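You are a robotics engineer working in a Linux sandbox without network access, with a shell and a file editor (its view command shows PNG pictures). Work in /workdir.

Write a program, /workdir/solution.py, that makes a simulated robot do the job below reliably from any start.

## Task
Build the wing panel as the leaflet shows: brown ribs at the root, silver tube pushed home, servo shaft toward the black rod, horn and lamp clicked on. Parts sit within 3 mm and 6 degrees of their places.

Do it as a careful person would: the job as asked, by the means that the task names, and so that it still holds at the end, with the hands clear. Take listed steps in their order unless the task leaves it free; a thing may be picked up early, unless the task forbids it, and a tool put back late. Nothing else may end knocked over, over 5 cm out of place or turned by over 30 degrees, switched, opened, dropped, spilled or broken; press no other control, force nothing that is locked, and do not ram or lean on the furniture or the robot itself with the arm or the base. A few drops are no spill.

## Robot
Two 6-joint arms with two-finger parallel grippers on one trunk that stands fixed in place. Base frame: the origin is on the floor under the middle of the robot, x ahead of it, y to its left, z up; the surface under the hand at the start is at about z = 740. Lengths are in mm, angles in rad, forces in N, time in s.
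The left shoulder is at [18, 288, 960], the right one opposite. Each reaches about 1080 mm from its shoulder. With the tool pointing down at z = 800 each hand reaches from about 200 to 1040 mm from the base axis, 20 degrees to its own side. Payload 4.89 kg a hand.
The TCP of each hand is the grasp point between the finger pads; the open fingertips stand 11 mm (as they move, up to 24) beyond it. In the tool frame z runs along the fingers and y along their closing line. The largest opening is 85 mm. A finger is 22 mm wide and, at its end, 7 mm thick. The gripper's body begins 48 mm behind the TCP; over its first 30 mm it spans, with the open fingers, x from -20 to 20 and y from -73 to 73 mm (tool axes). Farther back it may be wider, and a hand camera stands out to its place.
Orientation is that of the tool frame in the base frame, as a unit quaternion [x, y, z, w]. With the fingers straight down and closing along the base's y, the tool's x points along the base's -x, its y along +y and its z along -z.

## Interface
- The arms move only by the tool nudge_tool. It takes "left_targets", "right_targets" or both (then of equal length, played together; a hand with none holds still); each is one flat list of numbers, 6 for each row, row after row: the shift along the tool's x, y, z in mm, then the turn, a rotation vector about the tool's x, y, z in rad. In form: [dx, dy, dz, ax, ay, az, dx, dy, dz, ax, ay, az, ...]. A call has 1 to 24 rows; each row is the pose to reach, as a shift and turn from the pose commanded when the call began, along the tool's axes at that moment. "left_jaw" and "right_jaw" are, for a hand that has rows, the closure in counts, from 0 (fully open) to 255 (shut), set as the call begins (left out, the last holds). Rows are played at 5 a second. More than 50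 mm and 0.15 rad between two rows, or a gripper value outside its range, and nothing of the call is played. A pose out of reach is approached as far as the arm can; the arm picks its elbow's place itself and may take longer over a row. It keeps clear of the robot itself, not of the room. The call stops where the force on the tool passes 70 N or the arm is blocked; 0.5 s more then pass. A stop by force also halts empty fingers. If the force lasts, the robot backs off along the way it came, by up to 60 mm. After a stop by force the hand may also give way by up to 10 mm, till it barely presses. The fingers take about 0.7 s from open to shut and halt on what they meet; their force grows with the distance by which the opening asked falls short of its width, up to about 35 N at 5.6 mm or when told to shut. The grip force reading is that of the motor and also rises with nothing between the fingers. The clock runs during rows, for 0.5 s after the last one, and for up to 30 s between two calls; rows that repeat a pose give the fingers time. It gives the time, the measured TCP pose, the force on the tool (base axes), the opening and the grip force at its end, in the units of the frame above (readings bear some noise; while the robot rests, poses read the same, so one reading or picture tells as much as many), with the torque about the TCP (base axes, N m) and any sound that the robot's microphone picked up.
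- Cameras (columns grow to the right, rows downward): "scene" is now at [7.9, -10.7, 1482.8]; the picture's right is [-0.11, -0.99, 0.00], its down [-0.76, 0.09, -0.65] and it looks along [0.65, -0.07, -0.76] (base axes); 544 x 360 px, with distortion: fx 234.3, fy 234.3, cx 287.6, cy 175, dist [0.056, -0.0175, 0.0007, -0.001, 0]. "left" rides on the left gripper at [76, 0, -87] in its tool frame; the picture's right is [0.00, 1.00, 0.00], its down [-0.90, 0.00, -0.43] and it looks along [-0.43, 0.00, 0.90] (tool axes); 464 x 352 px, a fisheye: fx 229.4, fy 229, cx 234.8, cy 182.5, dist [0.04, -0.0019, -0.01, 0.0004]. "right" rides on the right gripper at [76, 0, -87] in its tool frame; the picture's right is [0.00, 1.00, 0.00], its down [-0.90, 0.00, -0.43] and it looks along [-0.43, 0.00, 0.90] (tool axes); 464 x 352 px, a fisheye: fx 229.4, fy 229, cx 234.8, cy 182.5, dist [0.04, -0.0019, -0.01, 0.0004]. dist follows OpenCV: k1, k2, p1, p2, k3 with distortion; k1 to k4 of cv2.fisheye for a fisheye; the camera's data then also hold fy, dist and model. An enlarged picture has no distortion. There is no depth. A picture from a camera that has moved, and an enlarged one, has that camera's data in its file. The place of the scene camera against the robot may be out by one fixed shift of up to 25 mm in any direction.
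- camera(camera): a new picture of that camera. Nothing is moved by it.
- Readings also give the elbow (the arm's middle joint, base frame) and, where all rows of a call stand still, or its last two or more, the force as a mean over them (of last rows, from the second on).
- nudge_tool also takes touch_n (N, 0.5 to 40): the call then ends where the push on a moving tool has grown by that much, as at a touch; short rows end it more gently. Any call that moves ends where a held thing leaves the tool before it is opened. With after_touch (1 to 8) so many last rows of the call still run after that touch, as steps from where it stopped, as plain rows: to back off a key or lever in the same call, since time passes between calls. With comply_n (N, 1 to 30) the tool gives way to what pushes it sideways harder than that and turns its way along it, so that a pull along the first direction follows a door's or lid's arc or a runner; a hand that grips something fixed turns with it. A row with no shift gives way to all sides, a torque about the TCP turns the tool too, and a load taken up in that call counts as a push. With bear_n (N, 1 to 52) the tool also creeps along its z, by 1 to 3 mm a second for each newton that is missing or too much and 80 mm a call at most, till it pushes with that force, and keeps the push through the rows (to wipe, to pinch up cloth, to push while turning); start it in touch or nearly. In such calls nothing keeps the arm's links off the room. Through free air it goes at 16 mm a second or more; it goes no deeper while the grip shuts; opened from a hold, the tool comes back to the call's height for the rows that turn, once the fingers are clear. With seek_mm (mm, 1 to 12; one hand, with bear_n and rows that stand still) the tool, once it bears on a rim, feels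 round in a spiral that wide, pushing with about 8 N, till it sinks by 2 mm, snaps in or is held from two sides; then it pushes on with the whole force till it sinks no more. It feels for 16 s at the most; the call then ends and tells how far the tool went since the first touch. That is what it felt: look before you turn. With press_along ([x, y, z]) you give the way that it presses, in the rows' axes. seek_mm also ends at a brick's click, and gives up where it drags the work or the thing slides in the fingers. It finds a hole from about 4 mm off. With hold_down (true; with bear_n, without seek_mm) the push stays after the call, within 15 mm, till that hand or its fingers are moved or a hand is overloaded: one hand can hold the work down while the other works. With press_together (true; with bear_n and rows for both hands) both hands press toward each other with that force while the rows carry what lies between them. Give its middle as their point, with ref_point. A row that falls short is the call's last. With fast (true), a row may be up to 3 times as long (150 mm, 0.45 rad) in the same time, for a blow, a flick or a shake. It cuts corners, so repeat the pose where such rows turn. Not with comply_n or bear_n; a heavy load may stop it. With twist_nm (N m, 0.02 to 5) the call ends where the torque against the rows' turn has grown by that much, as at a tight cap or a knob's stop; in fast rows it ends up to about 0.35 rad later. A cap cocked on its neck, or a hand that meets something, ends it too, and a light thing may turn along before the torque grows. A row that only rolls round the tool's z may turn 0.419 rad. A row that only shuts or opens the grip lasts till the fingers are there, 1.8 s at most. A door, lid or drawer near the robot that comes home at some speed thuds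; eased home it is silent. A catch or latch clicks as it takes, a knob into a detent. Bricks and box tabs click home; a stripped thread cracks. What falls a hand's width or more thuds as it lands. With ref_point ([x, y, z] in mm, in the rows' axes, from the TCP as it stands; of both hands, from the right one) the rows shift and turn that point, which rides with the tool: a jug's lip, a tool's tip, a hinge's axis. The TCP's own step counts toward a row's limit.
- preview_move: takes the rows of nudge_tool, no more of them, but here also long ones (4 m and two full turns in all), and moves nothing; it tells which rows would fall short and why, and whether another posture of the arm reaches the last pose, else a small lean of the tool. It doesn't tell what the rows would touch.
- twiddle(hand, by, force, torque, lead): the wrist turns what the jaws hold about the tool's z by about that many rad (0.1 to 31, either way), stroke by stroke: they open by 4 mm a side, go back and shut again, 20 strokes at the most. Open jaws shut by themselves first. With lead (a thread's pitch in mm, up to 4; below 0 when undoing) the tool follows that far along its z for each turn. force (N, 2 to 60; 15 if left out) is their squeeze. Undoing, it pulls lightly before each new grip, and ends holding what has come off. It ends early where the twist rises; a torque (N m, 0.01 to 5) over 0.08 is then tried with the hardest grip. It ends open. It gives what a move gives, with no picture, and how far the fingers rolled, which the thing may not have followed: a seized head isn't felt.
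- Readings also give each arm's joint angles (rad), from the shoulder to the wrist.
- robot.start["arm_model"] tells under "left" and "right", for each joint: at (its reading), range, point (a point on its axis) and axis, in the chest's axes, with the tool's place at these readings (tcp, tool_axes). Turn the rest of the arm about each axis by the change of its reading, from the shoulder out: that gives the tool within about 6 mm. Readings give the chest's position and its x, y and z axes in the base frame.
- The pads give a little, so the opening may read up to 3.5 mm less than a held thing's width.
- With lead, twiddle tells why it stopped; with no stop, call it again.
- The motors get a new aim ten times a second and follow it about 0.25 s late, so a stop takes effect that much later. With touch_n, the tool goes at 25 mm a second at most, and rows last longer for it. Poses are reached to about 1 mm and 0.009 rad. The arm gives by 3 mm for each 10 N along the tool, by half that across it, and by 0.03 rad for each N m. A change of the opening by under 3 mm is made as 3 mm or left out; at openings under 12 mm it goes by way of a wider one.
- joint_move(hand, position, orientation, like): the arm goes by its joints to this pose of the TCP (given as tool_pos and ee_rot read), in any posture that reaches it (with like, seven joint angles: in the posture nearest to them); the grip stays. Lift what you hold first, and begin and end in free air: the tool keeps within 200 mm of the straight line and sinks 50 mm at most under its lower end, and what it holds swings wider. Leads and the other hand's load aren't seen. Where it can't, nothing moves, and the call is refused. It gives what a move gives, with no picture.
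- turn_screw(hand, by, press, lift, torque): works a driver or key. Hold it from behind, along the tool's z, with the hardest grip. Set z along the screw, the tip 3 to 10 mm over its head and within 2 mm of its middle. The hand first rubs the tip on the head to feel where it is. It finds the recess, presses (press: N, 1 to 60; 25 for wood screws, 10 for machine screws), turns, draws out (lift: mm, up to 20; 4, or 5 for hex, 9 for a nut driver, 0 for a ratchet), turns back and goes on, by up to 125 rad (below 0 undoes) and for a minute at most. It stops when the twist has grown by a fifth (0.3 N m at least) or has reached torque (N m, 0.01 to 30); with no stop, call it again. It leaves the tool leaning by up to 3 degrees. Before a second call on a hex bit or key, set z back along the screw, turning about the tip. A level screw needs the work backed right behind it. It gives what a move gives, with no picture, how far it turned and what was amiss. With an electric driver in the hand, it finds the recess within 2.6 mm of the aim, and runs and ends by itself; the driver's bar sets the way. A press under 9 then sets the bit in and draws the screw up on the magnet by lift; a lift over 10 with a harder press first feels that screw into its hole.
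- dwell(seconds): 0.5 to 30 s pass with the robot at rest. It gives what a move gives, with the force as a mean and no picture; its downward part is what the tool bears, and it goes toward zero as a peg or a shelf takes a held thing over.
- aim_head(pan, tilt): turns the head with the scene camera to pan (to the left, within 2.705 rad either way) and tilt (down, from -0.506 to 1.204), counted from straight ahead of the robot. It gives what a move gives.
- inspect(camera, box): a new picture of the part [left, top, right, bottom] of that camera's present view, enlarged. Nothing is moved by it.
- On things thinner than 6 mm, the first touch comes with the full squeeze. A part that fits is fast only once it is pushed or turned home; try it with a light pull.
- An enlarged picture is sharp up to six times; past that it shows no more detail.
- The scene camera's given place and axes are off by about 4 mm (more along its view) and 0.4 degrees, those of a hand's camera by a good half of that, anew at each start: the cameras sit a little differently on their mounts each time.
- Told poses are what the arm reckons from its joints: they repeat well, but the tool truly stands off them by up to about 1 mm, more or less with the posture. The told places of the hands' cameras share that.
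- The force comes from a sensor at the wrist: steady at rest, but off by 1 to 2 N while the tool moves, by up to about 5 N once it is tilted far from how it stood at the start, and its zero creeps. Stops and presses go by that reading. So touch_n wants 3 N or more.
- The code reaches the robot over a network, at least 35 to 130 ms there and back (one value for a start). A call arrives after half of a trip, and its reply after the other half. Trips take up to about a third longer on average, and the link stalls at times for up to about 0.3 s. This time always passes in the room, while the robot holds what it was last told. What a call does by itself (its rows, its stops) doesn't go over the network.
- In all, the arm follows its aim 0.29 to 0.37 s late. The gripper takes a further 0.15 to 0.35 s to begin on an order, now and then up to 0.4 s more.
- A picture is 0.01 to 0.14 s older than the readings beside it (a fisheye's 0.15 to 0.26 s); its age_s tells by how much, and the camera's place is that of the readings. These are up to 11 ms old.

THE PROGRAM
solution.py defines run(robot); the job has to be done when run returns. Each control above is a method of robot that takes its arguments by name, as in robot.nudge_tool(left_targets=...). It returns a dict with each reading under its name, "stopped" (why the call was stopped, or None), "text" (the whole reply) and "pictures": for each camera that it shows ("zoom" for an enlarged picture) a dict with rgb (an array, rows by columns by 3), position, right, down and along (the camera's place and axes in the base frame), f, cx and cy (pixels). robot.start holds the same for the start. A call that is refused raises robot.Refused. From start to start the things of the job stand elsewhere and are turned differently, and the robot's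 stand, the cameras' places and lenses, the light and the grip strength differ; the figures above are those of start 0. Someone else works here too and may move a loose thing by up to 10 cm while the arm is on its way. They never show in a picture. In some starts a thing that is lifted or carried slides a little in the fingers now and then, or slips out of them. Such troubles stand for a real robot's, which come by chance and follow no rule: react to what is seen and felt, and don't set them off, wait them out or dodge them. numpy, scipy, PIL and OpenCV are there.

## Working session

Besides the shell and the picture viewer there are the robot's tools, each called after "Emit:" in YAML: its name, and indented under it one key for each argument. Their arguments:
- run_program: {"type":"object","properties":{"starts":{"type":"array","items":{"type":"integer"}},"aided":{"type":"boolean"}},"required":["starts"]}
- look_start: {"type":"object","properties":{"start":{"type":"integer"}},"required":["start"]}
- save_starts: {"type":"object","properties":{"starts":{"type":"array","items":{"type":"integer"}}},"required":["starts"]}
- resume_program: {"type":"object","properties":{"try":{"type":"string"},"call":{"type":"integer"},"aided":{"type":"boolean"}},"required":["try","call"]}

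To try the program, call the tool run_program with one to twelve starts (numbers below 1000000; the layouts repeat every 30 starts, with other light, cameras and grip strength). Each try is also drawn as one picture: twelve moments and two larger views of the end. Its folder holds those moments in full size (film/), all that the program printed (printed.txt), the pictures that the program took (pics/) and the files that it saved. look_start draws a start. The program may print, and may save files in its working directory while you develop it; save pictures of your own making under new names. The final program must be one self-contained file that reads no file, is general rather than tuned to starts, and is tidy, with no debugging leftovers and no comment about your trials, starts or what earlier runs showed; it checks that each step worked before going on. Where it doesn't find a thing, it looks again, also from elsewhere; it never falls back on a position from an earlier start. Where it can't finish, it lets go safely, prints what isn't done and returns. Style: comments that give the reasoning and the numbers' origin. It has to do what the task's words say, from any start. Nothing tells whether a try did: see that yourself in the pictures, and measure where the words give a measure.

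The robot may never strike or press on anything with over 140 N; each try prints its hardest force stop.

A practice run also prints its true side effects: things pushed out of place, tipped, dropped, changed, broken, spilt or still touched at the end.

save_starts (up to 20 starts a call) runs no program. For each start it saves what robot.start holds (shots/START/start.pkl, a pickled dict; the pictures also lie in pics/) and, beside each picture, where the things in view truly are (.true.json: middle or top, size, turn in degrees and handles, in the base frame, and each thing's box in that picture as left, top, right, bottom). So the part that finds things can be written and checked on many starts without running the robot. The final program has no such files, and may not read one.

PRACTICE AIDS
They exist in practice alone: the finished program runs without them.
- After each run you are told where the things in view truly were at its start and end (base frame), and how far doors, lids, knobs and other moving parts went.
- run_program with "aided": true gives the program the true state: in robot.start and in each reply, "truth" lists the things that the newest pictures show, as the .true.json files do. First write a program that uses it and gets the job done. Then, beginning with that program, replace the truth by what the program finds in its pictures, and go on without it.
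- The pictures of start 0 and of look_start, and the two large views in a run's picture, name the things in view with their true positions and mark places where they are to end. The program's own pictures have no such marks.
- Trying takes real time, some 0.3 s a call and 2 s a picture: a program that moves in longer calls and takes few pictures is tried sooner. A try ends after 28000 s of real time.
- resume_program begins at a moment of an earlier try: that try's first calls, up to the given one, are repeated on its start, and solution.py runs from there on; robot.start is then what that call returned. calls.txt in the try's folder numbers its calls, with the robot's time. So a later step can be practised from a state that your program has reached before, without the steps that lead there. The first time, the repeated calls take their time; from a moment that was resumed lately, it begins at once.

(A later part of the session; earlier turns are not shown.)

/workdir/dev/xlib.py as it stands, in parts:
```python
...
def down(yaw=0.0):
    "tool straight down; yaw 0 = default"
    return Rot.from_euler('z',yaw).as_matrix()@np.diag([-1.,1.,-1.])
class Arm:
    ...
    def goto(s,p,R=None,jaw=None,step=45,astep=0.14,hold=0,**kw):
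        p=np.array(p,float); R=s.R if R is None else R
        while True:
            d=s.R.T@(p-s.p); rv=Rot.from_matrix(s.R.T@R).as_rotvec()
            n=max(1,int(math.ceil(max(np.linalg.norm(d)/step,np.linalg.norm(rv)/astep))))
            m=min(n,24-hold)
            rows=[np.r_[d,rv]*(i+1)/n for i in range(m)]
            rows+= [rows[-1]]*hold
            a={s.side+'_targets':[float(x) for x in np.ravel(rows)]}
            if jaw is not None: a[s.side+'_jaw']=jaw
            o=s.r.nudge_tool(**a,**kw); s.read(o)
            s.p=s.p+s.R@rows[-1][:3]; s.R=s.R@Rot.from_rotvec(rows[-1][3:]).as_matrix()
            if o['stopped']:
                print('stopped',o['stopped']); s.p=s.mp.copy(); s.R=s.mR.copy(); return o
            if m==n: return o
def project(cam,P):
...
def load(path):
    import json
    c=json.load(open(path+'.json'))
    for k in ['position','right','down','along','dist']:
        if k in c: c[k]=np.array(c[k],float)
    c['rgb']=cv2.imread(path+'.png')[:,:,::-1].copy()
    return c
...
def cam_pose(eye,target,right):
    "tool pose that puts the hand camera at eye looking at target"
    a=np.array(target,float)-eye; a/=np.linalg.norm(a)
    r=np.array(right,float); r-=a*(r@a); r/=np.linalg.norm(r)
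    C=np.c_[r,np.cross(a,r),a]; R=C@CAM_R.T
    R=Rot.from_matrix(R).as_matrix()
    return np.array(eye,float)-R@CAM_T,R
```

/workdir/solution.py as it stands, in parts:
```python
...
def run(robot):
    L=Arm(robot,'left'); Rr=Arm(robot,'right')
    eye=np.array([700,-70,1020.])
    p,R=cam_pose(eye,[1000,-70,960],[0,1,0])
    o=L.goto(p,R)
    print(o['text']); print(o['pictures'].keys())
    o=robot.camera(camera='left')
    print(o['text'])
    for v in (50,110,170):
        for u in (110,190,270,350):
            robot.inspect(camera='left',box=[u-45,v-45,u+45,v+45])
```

Emit:
run_program:
  starts: [0]

```text
start 0: the program ran to its end; ended at 3 s after 14 calls; force stops 0; side effects: none; picture: runs/004_start0/film.png
truly, at the start (base frame, mm): spruce spar middle [545.0, -56.0, 757.0], turned -89.0 degrees; spruce spar middle [579.0, -56.0, 757.0], turned -89.0 degrees; spruce spar middle [613.0, -55.0, 757.0], turned -89.0 degrees; plywood rib middle [756.0, -426.0, 759.0], turned -93.0 degrees; plywood rib middle [761.0, -336.0, 759.0], turned -93.0 degrees; plywood rib middle [752.0, -486.0, 759.0], turned -93.0 degrees; balsa rib middle [763.0, -306.0, 759.0], turned -93.0 degrees; balsa rib middle [758.0, -396.0, 759.0], turned -93.0 degrees; balsa rib middle [754.0, -456.0, 759.0], turned -93.0 degrees; balsa rib middle [759.0, -366.0, 759.0], turned -93.0 degrees; white wing tip middle [756.0, -569.0, 757.0], turned -76.0 degrees; carbon rod middle [676.0, 358.0, 757.0], turned -3.0 degrees; aluminium joiner tube middle [675.0, 322.0, 758.0], turned -3.0 degrees; trailing edge strip middle [678.0, 401.0, 756.0], turned -3.0 degrees; servo mount middle [988.0, 221.0, 747.0], turned 86.0 degrees; aileron servo middle [784.0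, 216.0, 757.0], turned 16.0 degrees
truly, at the end (base frame, mm): spruce spar middle [545.0, -56.0, 757.0], turned -89.0 degrees; spruce spar middle [579.0, -56.0, 757.0], turned -89.0 degrees; spruce spar middle [613.0, -55.0, 757.0], turned -89.0 degrees; plywood rib middle [756.0, -426.0, 759.0], turned -93.0 degrees; plywood rib middle [761.0, -336.0, 759.0], turned -93.0 degrees; plywood rib middle [752.0, -486.0, 759.0], turned -93.0 degrees; balsa rib middle [763.0, -306.0, 759.0], turned -93.0 degrees; balsa rib middle [758.0, -396.0, 759.0], turned -93.0 degrees; balsa rib middle [754.0, -456.0, 759.0], turned -93.0 degrees; balsa rib middle [759.0, -366.0, 759.0], turned -93.0 degrees; white wing tip middle [756.0, -569.0, 757.0], turned -76.0 degrees; carbon rod middle [676.0, 358.0, 757.0], turned -3.0 degrees; aluminium joiner tube middle [675.0, 322.0, 758.0], turned -3.0 degrees; trailing edge strip middle [678.0, 401.0, 756.0], turned -3.0 degrees; servo mount middle [988.0, 221.0, 747.0], turned 86.0 degrees; aileron servo middle [784.0, 216.0, 757.0], turned 16.0 degrees
clock: 2.4
left_tool_pos: [815.0, -69.8, 1028.5]
left_ee_rot: [-0.002, 0.895, 0.0, 0.447]
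left_wrist_force: [0.0, 1.6, 1.1]
left_moment: [-0.12, 0.15, -0.19]
left_width: 85.2
left_gripper_force: 0.1
left_joint angles: [0.538, 0.808, 0.0, 1.169, 2.829, 1.995, 0.347]
left_elbow: [319.9, 257.0, 1254.0]
right_tool_pos: [490.4, -392.0, 998.0]
right_ee_rot: [0.0, 1.0, 0.0, 0.001]
right_wrist_force: [0.4, 0.0, -0.2]
right_moment: [0.01, 0.05, 0.0]
right_width: 85.2
right_gripper_force: 0.1
right_joint angles: [-0.25, -0.133, 0.0, 2.072, 1.941, 1.571, -0.251]
right_elbow: [8.1, -398.9, 1381.0]
left joints allow a turn about the tool's z of: [3.316, -2.618]
chest position: [0.0, 0.1, 959.9]
chest axes: [[1.0, -0.0001, -0.0001], [0.0001, 1.0, 0.0001], [0.0001, -0.0001, 1.0]]
head pan, tilt: [-0.113, 0.864]
dict_keys([])
taken
```

```bash
cd /workdir; ls runs/004_start0/pics | grep png; cat > dev/mont.py <<'E'
import sys,cv2,numpy as np
# usage: mont.py out cols [rot] files...
out=sys.argv[1]; cols=int(sys.argv[2]); fs=sys.argv[3:]
rot=False; sc=1.0
while fs[0] in('rot',) or fs[0].startswith('s='):
    if fs[0]=='rot': rot=True
    else: sc=float(fs[0][2:])
    fs=fs[1:]
ims=[cv2.imread(f) for f in fs]
if rot: ims=[i[::-1,::-1].copy() for i in ims]
if sc!=1: ims=[cv2.resize(i,None,fx=sc,fy=sc,interpolation=cv2.INTER_CUBIC if sc>1 else cv2.INTER_AREA) for i in ims]
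h=max(i.shape[0] for i in ims); w=max(i.shape[1] for i in ims)
rows=(len(ims)+cols-1)//cols
M=np.zeros((rows*h,cols*w,3),np.uint8)
for k,i in enumerate(ims):
    i=i.copy(); cv2.putText(i,fs[k].split('/')[-1][:-4],(3,12),0,0.4,(0,255,255),1)
    M[k//cols*h:k//cols*h+i.shape[0],k%cols*w:k%cols*w+i.shape[1]]=i
cv2.imwrite(out,M)
E
python3 dev/mont.py /tmp/m.png 4 rot $(ls -r runs/004_start0/pics/*zoom.png)
```

```text
000_left.png
000_right.png
000_scene.png
002_left.png
003_zoom.png
004_zoom.png
005_zoom.png
006_zoom.png
007_zoom.png
008_zoom.png
009_zoom.png
010_zoom.png
011_zoom.png
012_zoom.png
013_zoom.png
014_zoom.png
```

View /tmp/m.png

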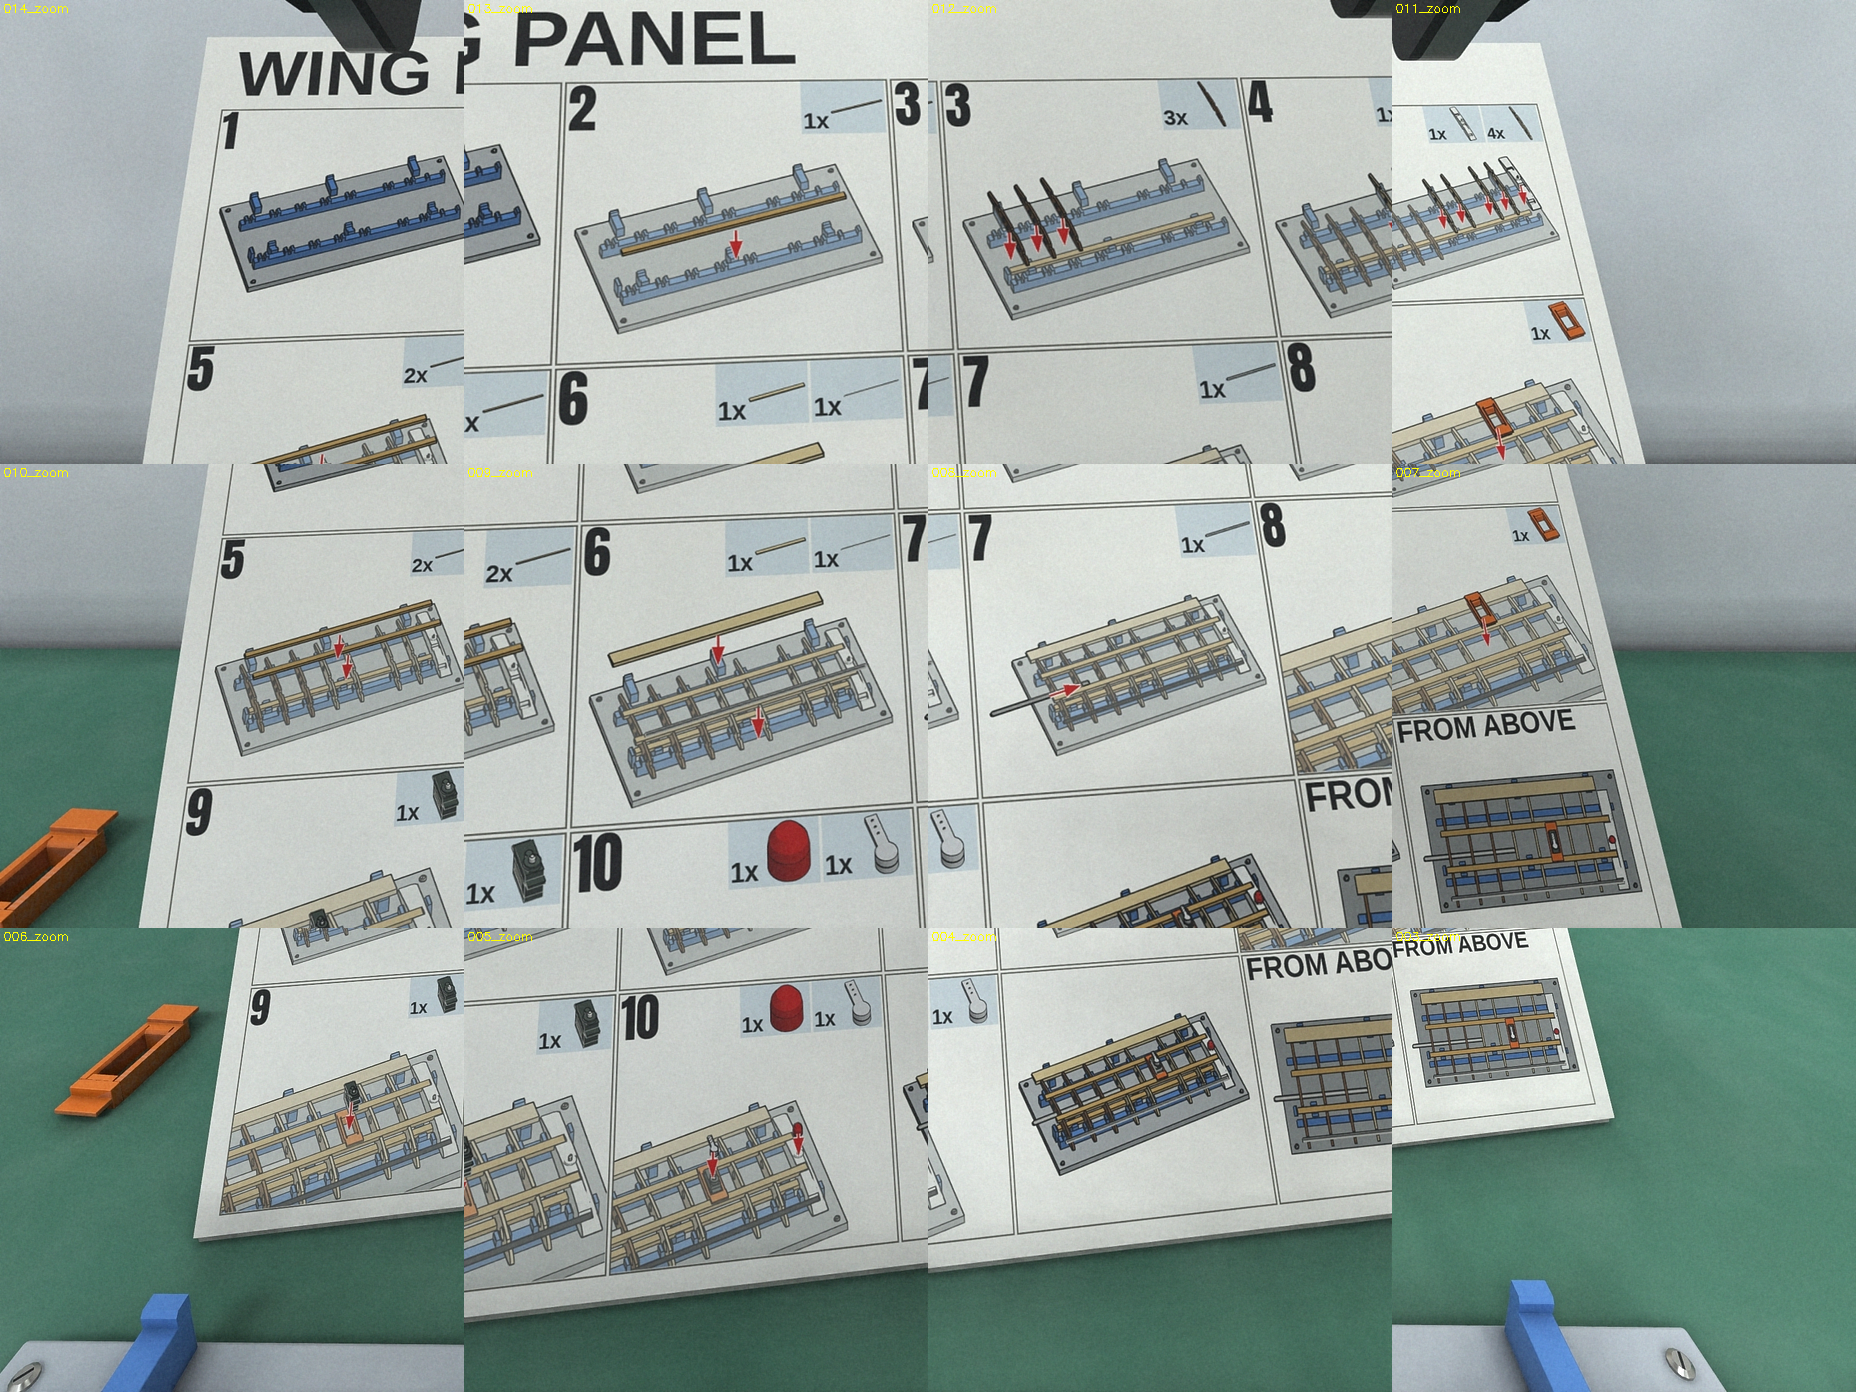

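```bash
cd /workdir; cat >> dev/xlib.py <<'E'
def look(arm,target,dist,elev,azim,half=40,vpix=120):
    "put the hand camera at dist from target, seen from azim (deg; 180 = from robot), target at image row vpix"
    target=np.array(target,float); e,a=np.radians([elev,azim])
    u=np.array([np.cos(e)*np.cos(a),np.cos(e)*np.sin(a),np.sin(e)])
    eye=target+dist*u
    right=np.array([np.sin(a),-np.cos(a),0])
    al=Rot.from_rotvec(-right*(182-vpix)/229).as_matrix()@(-u)
    p,R=cam_pose(eye,eye+al,right)
    return p,R
def snap(robot,side,half=40,u=235,v=120):
    o=robot.inspect(camera=side,box=[u-half,v-half,u+half,v+half]); return o
E
cat dev/xlib.py > solution.py; cat >> solution.py <<'E'
def run(robot):
    L=Arm(robot,'left'); Rr=Arm(robot,'right')
    seen={}
    def note(o):
        for t in o.get('truth',[]) if isinstance(o.get('truth'),list) else []:
            k=(t['name'],tuple(t['centre']))
            if k not in seen: seen[k]=1; print(t)
    print(type(robot.start['truth']))
    def v(arm,t,d,el,az,half=40):
        p,R=look(arm,t,d,el,az)
        print('view',t,d,el,az,p.round())
        o=arm.goto(p,R); 
        if np.linalg.norm(arm.mp-p)>3: print('short',arm.mp)
        o=snap(robot,arm.side,half); note(o)
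    # leaflet panels
    v(L,[935,-265,790],190,30,180,42)
    v(L,[935,-50,790],190,30,180,60)
    v(L,[935,60,790],190,30,180,60)
    v(L,[990,-260,900],190,30,180,60)
    # jig
    v(L,[755,-60,750],330,85,180,130)
    v(L,[700,90,755],200,60,180,60)
    v(L,[700,-40,755],200,60,180,60)
    v(L,[700,-190,755],200,60,180,60)
    v(L,[810,90,755],200,70,180,60)
    v(L,[810,-190,755],200,70,180,60)
    v(L,[760,100,755],220,40,130,90)
    v(L,[784,216,757],200,50,150,38)
    v(L,[784,216,757],200,85,180,38)
    v(L,[988,221,747],200,70,180,50)
    v(L,[676,358,757],300,70,180,140)
    o=robot.camera(camera='left'); note(o)
    L.goto([550,300,1050],down())
    v(Rr,[758,-396,759],260,80,180,110)
    v(Rr,[758,-486,759],260,45,230,100)
    v(Rr,[756,-569,757],220,80,180,100)
    v(Rr,[756,-569,757],220,45,230,100)
    o=robot.camera(camera='right'); note(o)
E
```

```text
(no output)
```

Emit:
run_program:
  starts: [0]
  aided: true

```text
start 0: the program crashed; ended at 13 s after 10 calls; force stops 0; side effects: none; picture: runs/005_start0/film.png
truly, at the start (base frame, mm): spruce spar middle [545.0, -56.0, 757.0], turned -89.0 degrees; spruce spar middle [579.0, -56.0, 757.0], turned -89.0 degrees; spruce spar middle [613.0, -55.0, 757.0], turned -89.0 degrees; plywood rib middle [756.0, -426.0, 759.0], turned -93.0 degrees; plywood rib middle [761.0, -336.0, 759.0], turned -93.0 degrees; plywood rib middle [752.0, -486.0, 759.0], turned -93.0 degrees; balsa rib middle [763.0, -306.0, 759.0], turned -93.0 degrees; balsa rib middle [758.0, -396.0, 759.0], turned -93.0 degrees; balsa rib middle [754.0, -456.0, 759.0], turned -93.0 degrees; balsa rib middle [759.0, -366.0, 759.0], turned -93.0 degrees; white wing tip middle [756.0, -569.0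, 757.0], turned -76.0 degrees; carbon rod middle [676.0, 358.0, 757.0], turned -3.0 degrees; aluminium joiner tube middle [675.0, 322.0, 758.0], turned -3.0 degrees; trailing edge strip middle [678.0, 401.0, 756.0], turned -3.0 degrees; servo mount middle [988.0, 221.0, 747.0], turned 86.0 degrees; aileron servo middle [784.0, 216.0, 757.0], turned 16.0 degrees
truly, at the end (base frame, mm): spruce spar middle [545.0, -56.0, 757.0], turned -89.0 degrees; spruce spar middle [579.0, -56.0, 757.0], turned -89.0 degrees; spruce spar middle [613.0, -55.0, 757.0], turned -89.0 degrees; plywood rib middle [756.0, -426.0, 759.0], turned -93.0 degrees; plywood rib middle [761.0, -336.0, 759.0], turned -93.0 degrees; plywood rib middle [752.0, -486.0, 759.0], turned -93.0 degrees; balsa rib middle [763.0, -306.0, 759.0], turned -93.0 degrees; balsa rib middle [758.0, -396.0, 759.0], turned -93.0 degrees; balsa rib middle [754.0, -456.0, 759.0], turned -93.0 degrees; balsa rib middle [759.0, -366.0, 759.0], turned -93.0 degrees; white wing tip middle [756.0, -569.0, 757.0], turned -76.0 degrees; carbon rod middle [676.0, 358.0, 757.0], turned -3.0 degrees; aluminium joiner tube middle [675.0, 322.0, 758.0], turned -3.0 degrees; trailing edge strip middle [678.0, 401.0, 756.0], turned -3.0 degrees; servo mount middle [988.0, 221.0, 747.0], turned 86.0 degrees; aileron servo middle [784.0, 216.0, 757.0], turned 16.0 degrees
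b', 'centre': [763.0, -306.0, 759.0], 'size': [4.0, 170.0, 28.0], 'yaw': -93.0, 'tilt': 0, 'foot_top_z': [745.0, 773.0]}
{'name': 'balsa rib', 'centre': [758.0, -396.0, 759.0], 'size': [4.0, 170.0, 28.0], 'yaw': -93.0, 'tilt': 0, 'foot_top_z': [745.0, 773.0]}
{'name': 'balsa rib', 'centre': [754.0, -456.0, 759.0], 'size': [4.0, 170.0, 28.0], 'yaw': -93.0, 'tilt': 0, 'foot_top_z': [745.0, 773.0]}
{'name': 'balsa rib', 'centre': [759.0, -366.0, 759.0], 'size': [4.0, 170.0, 28.0], 'yaw': -93.0, 'tilt': 0, 'foot_top_z': [745.0, 773.0]}
{'name': 'white wing tip', 'centre': [756.0, -569.0, 757.0], 'size': [22.0, 170.0, 34.0], 'yaw': -76.0, 'tilt': 0, 'foot_top_z': [740.0, 774.0]}
{'name': 'carbon rod', 'centre': [676.0, 358.0, 757.0], 'size': [350.0, 6.0, 6.0], 'yaw': -3.0, 'tilt': 15, 'foot_top_z': [753.0, 761.0]}
{'name': 'aluminium joiner tube', 'centre': [675.0, 322.0, 758.0], 'size': [185.0, 8.0, 8.0], 'yaw': -3.0, 'tilt': 15, 'foot_top_z': [753.0, 763.0]}
{'name': 'trailing edge strip', 'centre': [678.0, 401.0, 756.0], 'size': [336.0, 25.0, 6.0], 'yaw': -3.0, 'tilt': 5, 'foot_top_z': [752.0, 760.0]}
{'name': 'servo mount', 'centre': [988.0, 221.0, 747.0], 'size': [23.0, 66.0, 15.0], 'yaw': 86.0, 'tilt': 0, 'foot_top_z': [740.0, 755.0]}
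{'name': 'aileron servo', 'centre': [784.0, 216.0, 757.0], 'size': [39.0, 13.0, 34.0], 'yaw': 16.0, 'tilt': 0, 'foot_top_z': [740.0, 774.0]}
view [935, -50, 790] 190 30 180 [886. -50. 887.]
short [858.7 -19.2 901. ]
view [935, 60, 790] 190 30 180 [886.  60. 887.]
short [859.2  91.  900.7]
view [990, -260, 900] 190 30 180 [ 941. -260.  997.]
short [ 907.7 -166.3  986.4]
view [755, -60, 750] 330 85 180 [794. -60. 985.]
short [761.7  34.8 983.2]
Traceback (most recent call last):
  File "solution.py", line 112, in run
    v(L,[755,-60,750],330,85,180,130)
    ~^^^^^^^^^^^^^^^^^^^^^^^^^^^^^^^^
  File "solution.py", line 105, in v
    o=snap(robot,arm.side,half); note(o)
  File "solution.py", line 91, in snap
    o=robot.inspect(camera=side,box=[u-half,v-half,u+half,v+half]); return o
Refused: -10 is not a number from 0 to 352
```

```bash
cd /workdir; head -c 1500 runs/005_start0/printed.txt; sed -i 's/            if m==n: return o/            if np.linalg.norm(s.mp-s.p)>4: print("fell short",s.p.round(),s.mp,o["text"][:200]); s.p=s.mp.copy(); s.R=s.mR.copy(); return o\n            if m==n: return o/; s/box=\[u-half,v-half,u+half,v+half\]/box=[u-half,max(0,v-half),u+half,v+half]/' dev/xlib.py
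cat dev/xlib.py > solution.py; cat >> solution.py <<'E'
def run(robot):
    L=Arm(robot,'left'); Rr=Arm(robot,'right')
    seen={}
    def note(o):
        for t in o.get('truth',[]) if isinstance(o.get('truth'),list) else []:
            k=(t['name'],tuple(t['centre']))
            if k not in seen: seen[k]=1; print(t) if t['name'].split()[-1] not in ('spar','rib') else 0
    def v(arm,t,d,el,az,half=40):
        p,R=look(arm,t,d,el,az)
        o=arm.goto(p,R); 
        o=snap(robot,arm.side,half); note(o)
    # leaflet panels
    v(L,[935,-50,790],190,30,180,60)
    v(L,[935,60,790],190,30,180,60)
    # jig
    v(L,[755,-60,750],330,85,180,120)
    v(L,[700,90,755],200,60,180,60)
    v(L,[700,-40,755],200,60,180,60)
    v(L,[700,-190,755],200,60,180,60)
    v(L,[810,90,755],200,70,180,60)
    v(L,[760,100,755],220,40,130,90)
    v(L,[784,216,757],200,50,150,38)
    v(L,[784,216,757],200,85,180,38)
    v(L,[988,221,747],200,70,180,50)
    v(L,[676,358,757],300,70,180,120)
    o=robot.camera(camera='left'); note(o)
    L.goto([550,300,1050],down())
    v(Rr,[810,-190,755],200,70,180,60)
    v(Rr,[935,-255,790],190,30,180,50)
    v(Rr,[990,-260,900],190,30,180,60)
    v(Rr,[758,-396,759],260,80,180,110)
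    v(Rr,[758,-486,759],260,45,230,100)
    v(Rr,[756,-569,757],220,80,180,100)
    v(Rr,[756,-569,757],220,45,230,100)
    o=robot.camera(camera='right'); note(o)
E
```

```text
<class 'list'>
view [935, -265, 790] 190 30 180 [ 886. -265.  887.]
short [ 857.8 -233.3  901.2]
{'name': 'spruce spar', 'centre': [545.0, -56.0, 757.0], 'size': [350.0, 10.0, 6.0], 'yaw': -89.0, 'tilt': 0, 'foot_top_z': [754.0, 760.0]}
{'name': 'spruce spar', 'centre': [579.0, -56.0, 757.0], 'size': [350.0, 10.0, 6.0], 'yaw': -89.0, 'tilt': 0, 'foot_top_z': [754.0, 760.0]}
{'name': 'spruce spar', 'centre': [613.0, -55.0, 757.0], 'size': [350.0, 10.0, 6.0], 'yaw': -89.0, 'tilt': 0, 'foot_top_z': [754.0, 760.0]}
{'name': 'plywood rib', 'centre': [756.0, -426.0, 759.0], 'size': [4.0, 170.0, 28.0], 'yaw': -93.0, 'tilt': 0, 'foot_top_z': [745.0, 773.0]}
{'name': 'plywood rib', 'centre': [761.0, -336.0, 759.0], 'size': [4.0, 170.0, 28.0], 'yaw': -93.0, 'tilt': 0, 'foot_top_z': [745.0, 773.0]}
{'name': 'plywood rib', 'centre': [752.0, -486.0, 759.0], 'size': [4.0, 170.0, 28.0], 'yaw': -93.0, 'tilt': 0, 'foot_top_z': [745.0, 773.0]}
{'name': 'balsa rib', 'centre': [763.0, -306.0, 759.0], 'size': [4.0, 170.0, 28.0], 'yaw': -93.0, 'tilt': 0, 'foot_top_z': [745.0, 773.0]}
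{'name': 'balsa rib', 'centre': [758.0, -396.0, 759.0], 'size': [4.0, 170.0, 28.0], 'yaw': -93.0, 'tilt': 0, 'foot_top_z': [745.0, 773.0]}
{'name': 'balsa rib', 'centre': [754.0, -456.0, 759.0], 'size': [4.0, 170.0, 28.0], 'yaw': -93.0, 'tilt': 0, 'foot_top_z': [745.0, 773.0]}
{'name': 'balsa rib', 'centre': [759.0, -366.0, 759.0], 'size': [4.0, 170.0, 28.0], 'yaw': -93.0, 'tilt': 0, 'foot_top_z': [745.0, 773.0]}
{'na
```

Emit:
run_program:
  starts: [0]
  aided: true

```text
start 0: the program ran to its end; ended at 42 s after 41 calls; force stops 0; side effects: none; picture: runs/006_start0/film.png
truly, at the start (base frame, mm): spruce spar middle [545.0, -56.0, 757.0], turned -89.0 degrees; spruce spar middle [579.0, -56.0, 757.0], turned -89.0 degrees; spruce spar middle [613.0, -55.0, 757.0], turned -89.0 degrees; plywood rib middle [756.0, -426.0, 759.0], turned -93.0 degrees; plywood rib middle [761.0, -336.0, 759.0], turned -93.0 degrees; plywood rib middle [752.0, -486.0, 759.0], turned -93.0 degrees; balsa rib middle [763.0, -306.0, 759.0], turned -93.0 degrees; balsa rib middle [758.0, -396.0, 759.0], turned -93.0 degrees; balsa rib middle [754.0, -456.0, 759.0], turned -93.0 degrees; balsa rib middle [759.0, -366.0, 759.0], turned -93.0 degrees; white wing tip middle [756.0, -569.0, 757.0], turned -76.0 degrees; carbon rod middle [676.0, 358.0, 757.0], turned -3.0 degrees; aluminium joiner tube middle [675.0, 322.0, 758.0], turned -3.0 degrees; trailing edge strip middle [678.0, 401.0, 756.0], turned -3.0 degrees; servo mount middle [988.0, 221.0, 747.0], turned 86.0 degrees; aileron servo middle [784.0, 216.0, 757.0], turned 16.0 degrees
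truly, at the end (base frame, mm): spruce spar middle [545.0, -56.0, 757.0], turned -89.0 degrees; spruce spar middle [579.0, -56.0, 757.0], turned -89.0 degrees; spruce spar middle [613.0, -55.0, 757.0], turned -89.0 degrees; plywood rib middle [756.0, -426.0, 759.0], turned -93.0 degrees; plywood rib middle [761.0, -336.0, 759.0], turned -93.0 degrees; plywood rib middle [752.0, -486.0, 759.0], turned -93.0 degrees; balsa rib middle [763.0, -306.0, 759.0], turned -93.0 degrees; balsa rib middle [758.0, -396.0, 759.0], turned -93.0 degrees; balsa rib middle [754.0, -456.0, 759.0], turned -93.0 degrees; balsa rib middle [759.0, -366.0, 759.0], turned -93.0 degrees; white wing tip middle [756.0, -569.0, 757.0], turned -76.0 degrees; carbon rod middle [676.0, 358.0, 757.0], turned -3.0 degrees; aluminium joiner tube middle [675.0, 322.0, 758.0], turned -3.0 degrees; trailing edge strip middle [678.0, 401.0, 756.0], turned -3.0 degrees; servo mount middle [988.0, 221.0, 747.0], turned 86.0 degrees; aileron servo middle [784.0, 216.0, 757.0], turned 16.0 degrees
{'name': 'white wing tip', 'centre': [756.0, -569.0, 757.0], 'size': [22.0, 170.0, 34.0], 'yaw': -76.0, 'tilt': 0, 'foot_top_z': [740.0, 774.0]}
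{'name': 'carbon rod', 'centre': [676.0, 358.0, 757.0], 'size': [350.0, 6.0, 6.0], 'yaw': -3.0, 'tilt': 15, 'foot_top_z': [753.0, 761.0]}
{'name': 'aluminium joiner tube', 'centre': [675.0, 322.0, 758.0], 'size': [185.0, 8.0, 8.0], 'yaw': -3.0, 'tilt': 15, 'foot_top_z': [753.0, 763.0]}
{'name': 'trailing edge strip', 'centre': [678.0, 401.0, 756.0], 'size': [336.0, 25.0, 6.0], 'yaw': -3.0, 'tilt': 5, 'foot_top_z': [752.0, 760.0]}
{'name': 'servo mount', 'centre': [988.0, 221.0, 747.0], 'size': [23.0, 66.0, 15.0], 'yaw': 86.0, 'tilt': 0, 'foot_top_z': [740.0, 755.0]}
{'name': 'aileron servo', 'centre': [784.0, 216.0, 757.0], 'size': [39.0, 13.0, 34.0], 'yaw': 16.0, 'tilt': 0, 'foot_top_z': [740.0, 774.0]}
fell short [794. -60. 985.] [797.5 -53.7 980.2] clock: 6.1
left_tool_pos: [797.5, -53.7, 980.2]
left_ee_rot: [-0.001, 1.0, -0.003, -0.018]
left_wrist_force: [-0.3, -0.4, 0.4]
left_moment: [0.08, -0.05, 0.02]
left_width: 85.2
left_gripper_force: 0.1
fell short [1009.  221.  862.] [988.7 220.7 862.6] clock: 23.0
left_tool_pos: [988.7, 220.7, 862.6]
left_ee_rot: [0.001, 0.997, 0.001, 0.073]
left_wrist_force: [-0.1, -0.3, 0.5]
left_moment: [0.06, -0.02, 0.01]
left_width: 85.2
left_gripper_force: 0.0
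```

```bash
cd /workdir; F=($(ls runs/006_start0/pics/*zoom.png)); python3 dev/mont.py /tmp/m.png 3 rot ${F[@]:0:9}; python3 dev/mont.py /tmp/m2.png 4 rot ${F[@]:9}
```

```text
(no output)
```

View /tmp/m.png

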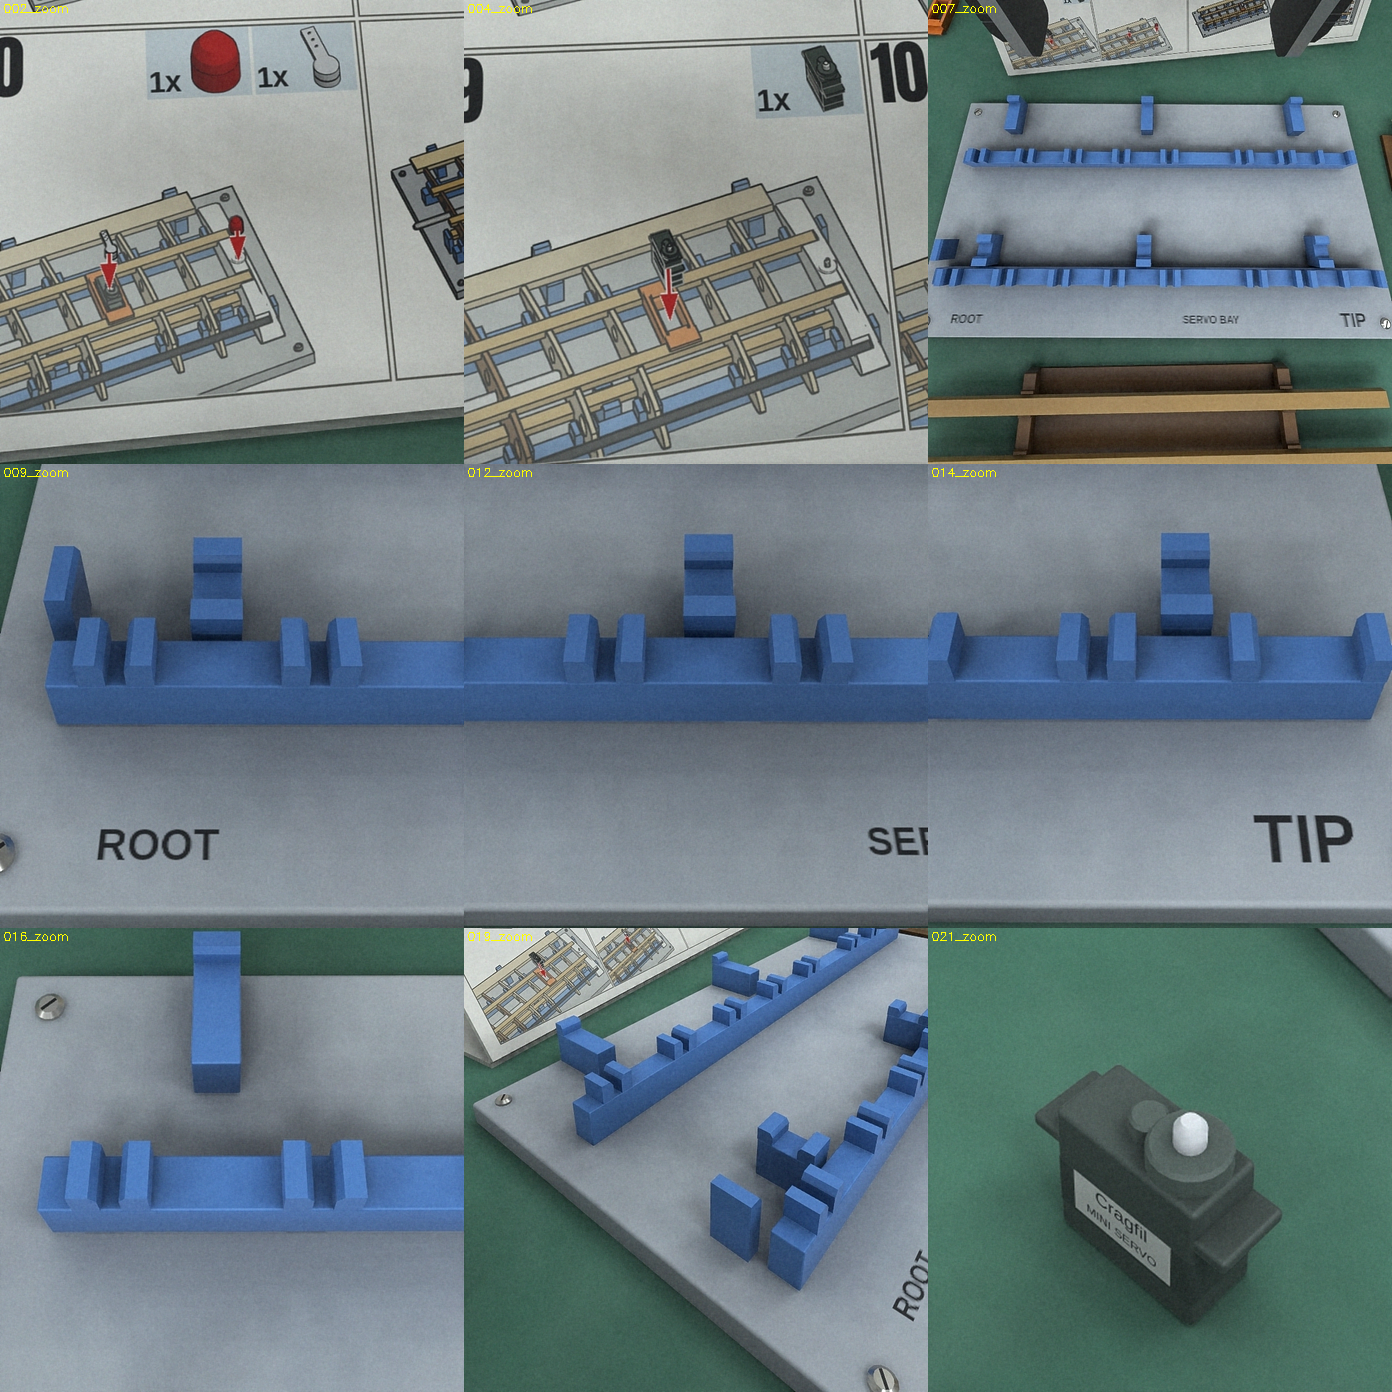

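View /tmp/m2.png

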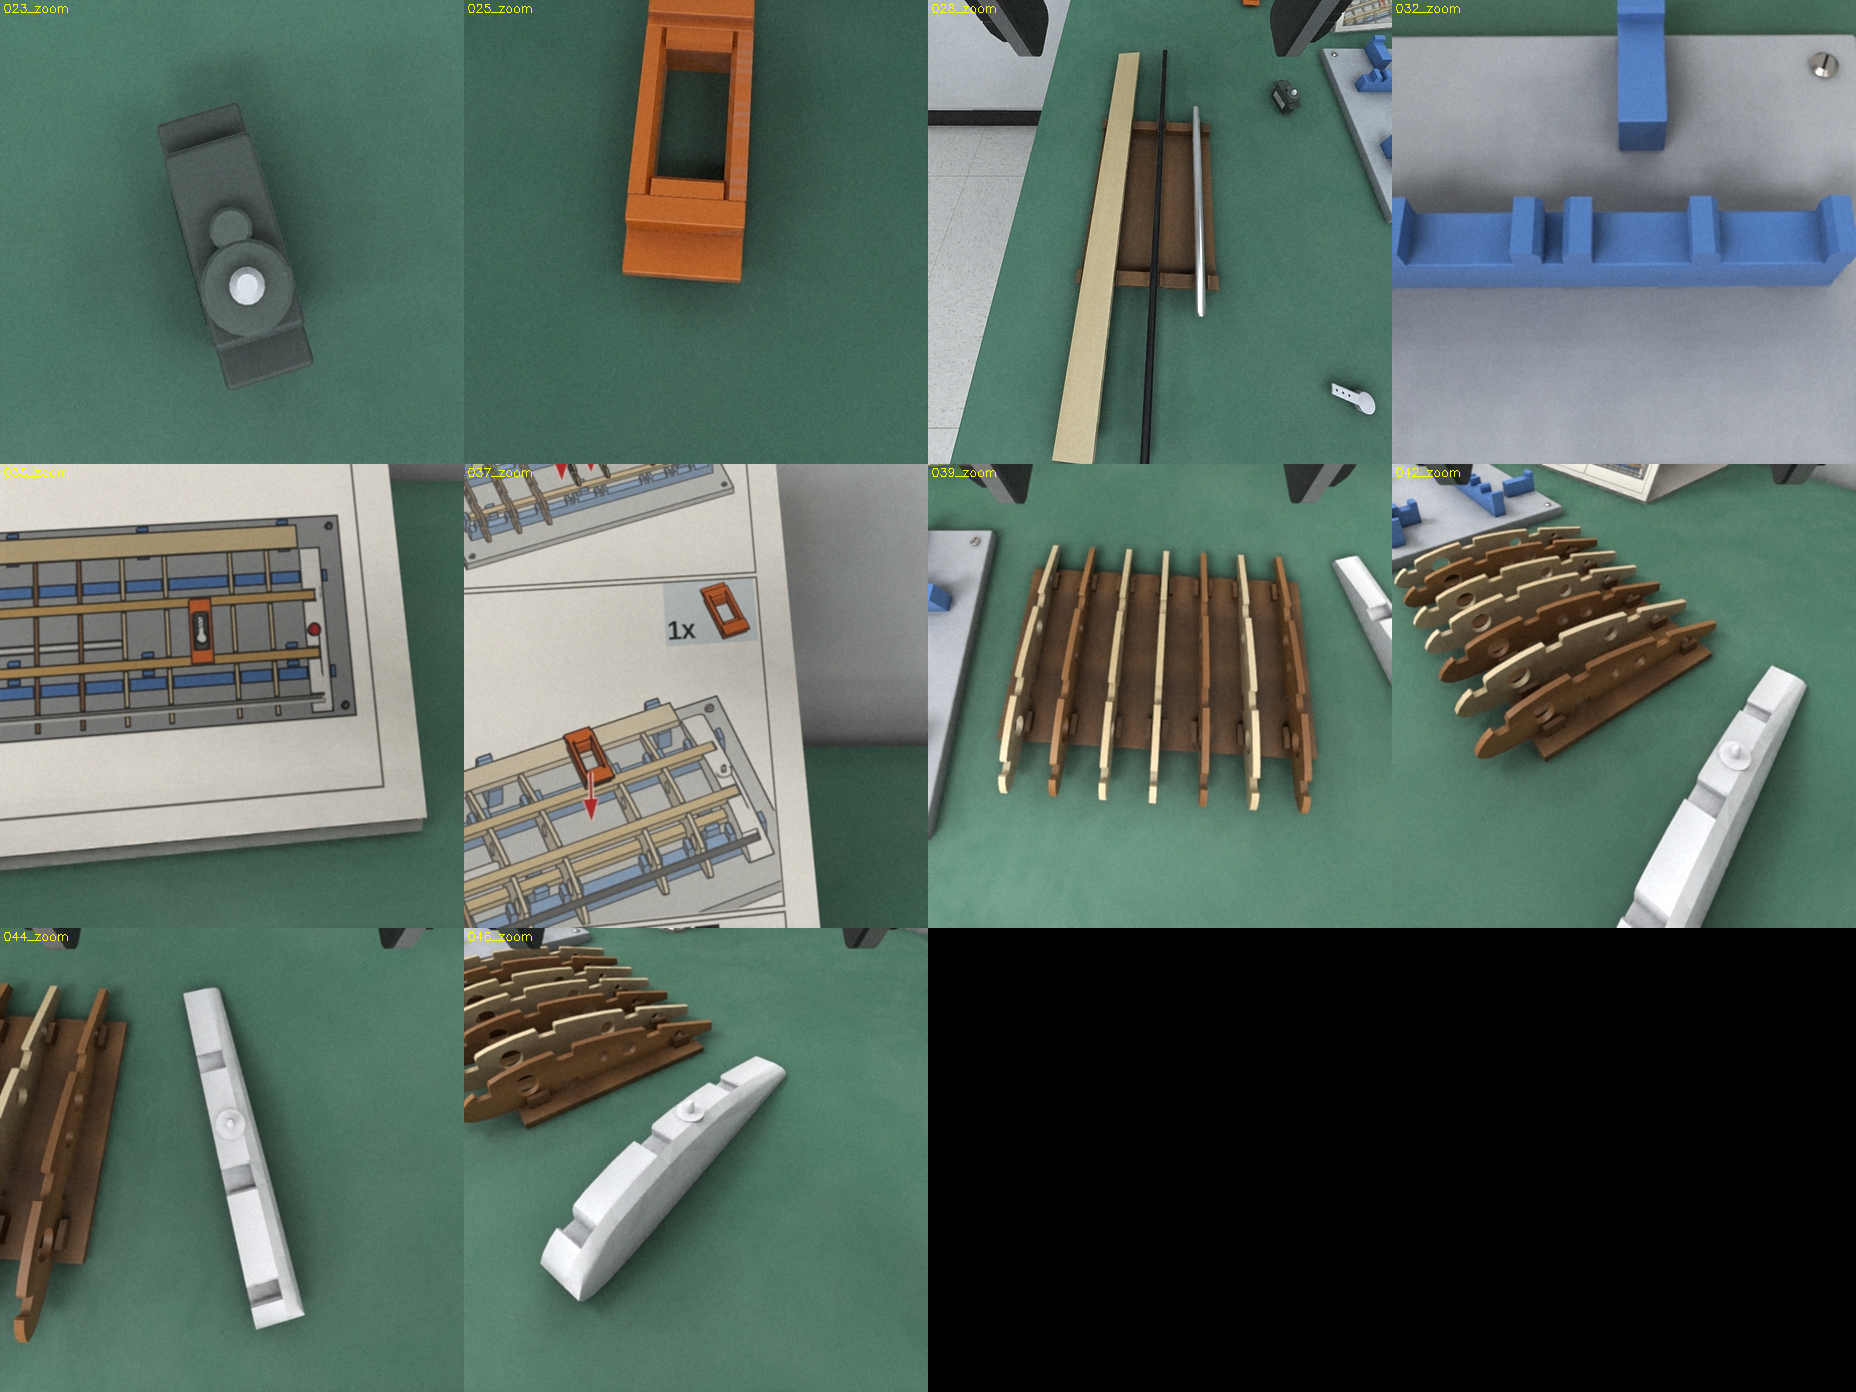

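```bash
cd /workdir; python3 - <<'E'
import pickle,cv2,numpy as np,sys
sys.path.insert(0,'dev')
from xlib import *
ims=[]
for s in range(20):
    d=pickle.load(open(f'shots/{s}/start.pkl','rb')); c=d['pictures']['scene']
    xs=np.arange(1100,250,-3.6); ys=np.arange(800,-850,-3.6)
    Y,X=np.meshgrid(ys,xs); uv=project(c,np.c_[X.ravel(),Y.ravel(),np.full(X.size,745)]).astype(np.float32)
    im=cv2.remap(c['rgb'],uv[:,0].reshape(X.shape),uv[:,1].reshape(X.shape),cv2.INTER_CUBIC)[:,:,::-1].copy()
    cv2.putText(im,str(s),(3,14),0,0.5,(0,255,255),1); ims.append(im)
    print(s,d['left_tool_pos'],d['right_tool_pos'],d['head pan, tilt'],c['position'],c['f'],d['pictures']['left']['f'],d['pictures']['left']['cx'],d['pictures']['left']['cy'],d['chest position'])
cv2.imwrite('/tmp/m.png',np.vstack([np.hstack(ims[i*4:i*4+4]) for i in range(5)]))
E
```

```text
0 [546.1, 126.3, 1069.2] [490.4, -391.8, 998.1] [-0.113, 0.864] [   7.9  -10.7 1482.8] 234.3 229.4 234.8 182.5 [-0.1, 0.2, 959.9]
1 [535.6, 165.3, 1058.0] [593.0, -340.5, 1096.3] [0.065, 0.867] [   8.     6.1 1482.5] 228.8 229.4 234.8 182.5 [0.2, -0.3, 960.0]
2 [594.5, 162.9, 1037.2] [501.5, -424.1, 1061.7] [-0.138, 0.867] [   7.3  -12.9 1482.5] 207.0 229.4 234.8 182.5 [-0.0, 0.0, 960.1]
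3 [593.4, 238.9, 1086.7] [621.7, -305.8, 1087.0] [0.166, 0.871] [   6.7   15.5 1482.2] 270.5 229.4 234.8 182.5 [-0.1, -0.2, 960.1]
4 [578.2, 136.8, 1038.5] [508.0, -369.7, 1046.2] [-0.099, 0.892] [   6.    -9.2 1480.3] 252.7 229.4 234.8 182.5 [-0.2, 0.0, 960.1]
5 [608.3, 200.8, 1087.3] [531.2, -180.2, 1003.8] [0.024, 0.845] [   9.8    2.4 1484.7] 289.0 229.4 234.8 182.5 [0.0, 0.1, 960.0]
6 [657.7, 330.2, 1084.4] [623.7, -228.7, 1027.3] [0.19, 0.869] [   6.4   17.9 1482.4] 223.9 229.4 234.8 182.5 [-0.0, 0.1, 960.1]
7 [577.8, 139.8, 1001.4] [610.6, -373.4, 1032.8] [0.089, 0.883] [   6.8    8.2 1481. ] 267.3 229.4 234.8 182.5 [-0.1, -0.1, 959.9]
8 [524.8, 197.7, 1069.8] [665.6, -271.5, 1032.6] [0.22, 0.911] [   2.9   19.8 1478.5] 212.8 229.4 234.8 182.5 [-0.1, 0.0, 960.0]
9 [548.7, 114.9, 1062.6] [557.2, -384.3, 1012.6] [-0.147, 0.855] [   8.1  -13.9 1483.6] 288.8 229.4 234.8 182.5 [0.1, 0.0, 960.1]
10 [690.2, 264.1, 1028.4] [631.8, -356.3, 1045.1] [0.016, 0.86] [   8.8    1.6 1483.3] 252.2 229.4 234.8 182.5 [0.1, -0.2, 959.9]
11 [549.6, 109.6, 1095.5] [660.0, -397.1, 1056.7] [0.026, 0.836] [  10.4    2.5 1485.6] 236.0 229.4 234.8 182.5 [-0.2, 0.1, 959.9]
12 [510.1, 232.3, 1028.2] [640.3, -315.6, 1071.8] [0.255, 0.656] [  17.9   27.1 1504. ] 236.7 229.4 234.8 182.5 [-0.0, -0.0, 960.1]
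13 [648.4, 263.3, 1085.4] [596.5, -277.0, 1032.6] [0.11, 0.871] [   7.5   10.3 1482.2] 224.5 229.4 234.8 182.5 [0.1, 0.0, 959.9]
14 [718.7, 338.4, 1010.0] [550.5, -269.0, 1026.9] [0.176, 0.979] [  -1.8   14.9 1472.4] 216.8 229.4 234.8 182.5 [0.1, -0.1, 959.9]
15 [541.4, 145.2, 1032.2] [634.8, -287.4, 992.4] [0.056, 0.859] [   8.7    5.2 1483.3] 267.2 229.4 234.8 182.5 [0.1, -0.0, 960.0]
16 [547.3, 124.3, 1070.4] [624.3, -363.4, 1040.7] [0.03, 0.901] [   5.8    2.7 1479.4] 266.0 229.4 234.8 182.5 [-0.1, -0.1, 960.0]
17 [629.9, 317.4, 994.9] [528.4, -187.6, 1072.7] [0.286, 0.833] [   6.8   27.3 1485.9] 217.4 229.4 234.8 182.5 [0.0, -0.0, 959.8]
18 [550.2, 109.4, 1083.0] [704.5, -348.0, 1037.2] [0.0, 0.887] [   6.9    0.  1480.8] 271.3 229.4 234.8 182.5 [-0.0, 0.1, 959.9]
19 [596.1, 250.8, 1002.9] [650.1, -309.2, 1044.7] [0.148, 0.895] [   5.1   13.7 1479.8] 261.6 229.4 234.8 182.5 [0.0, -0.0, 960.0]
```

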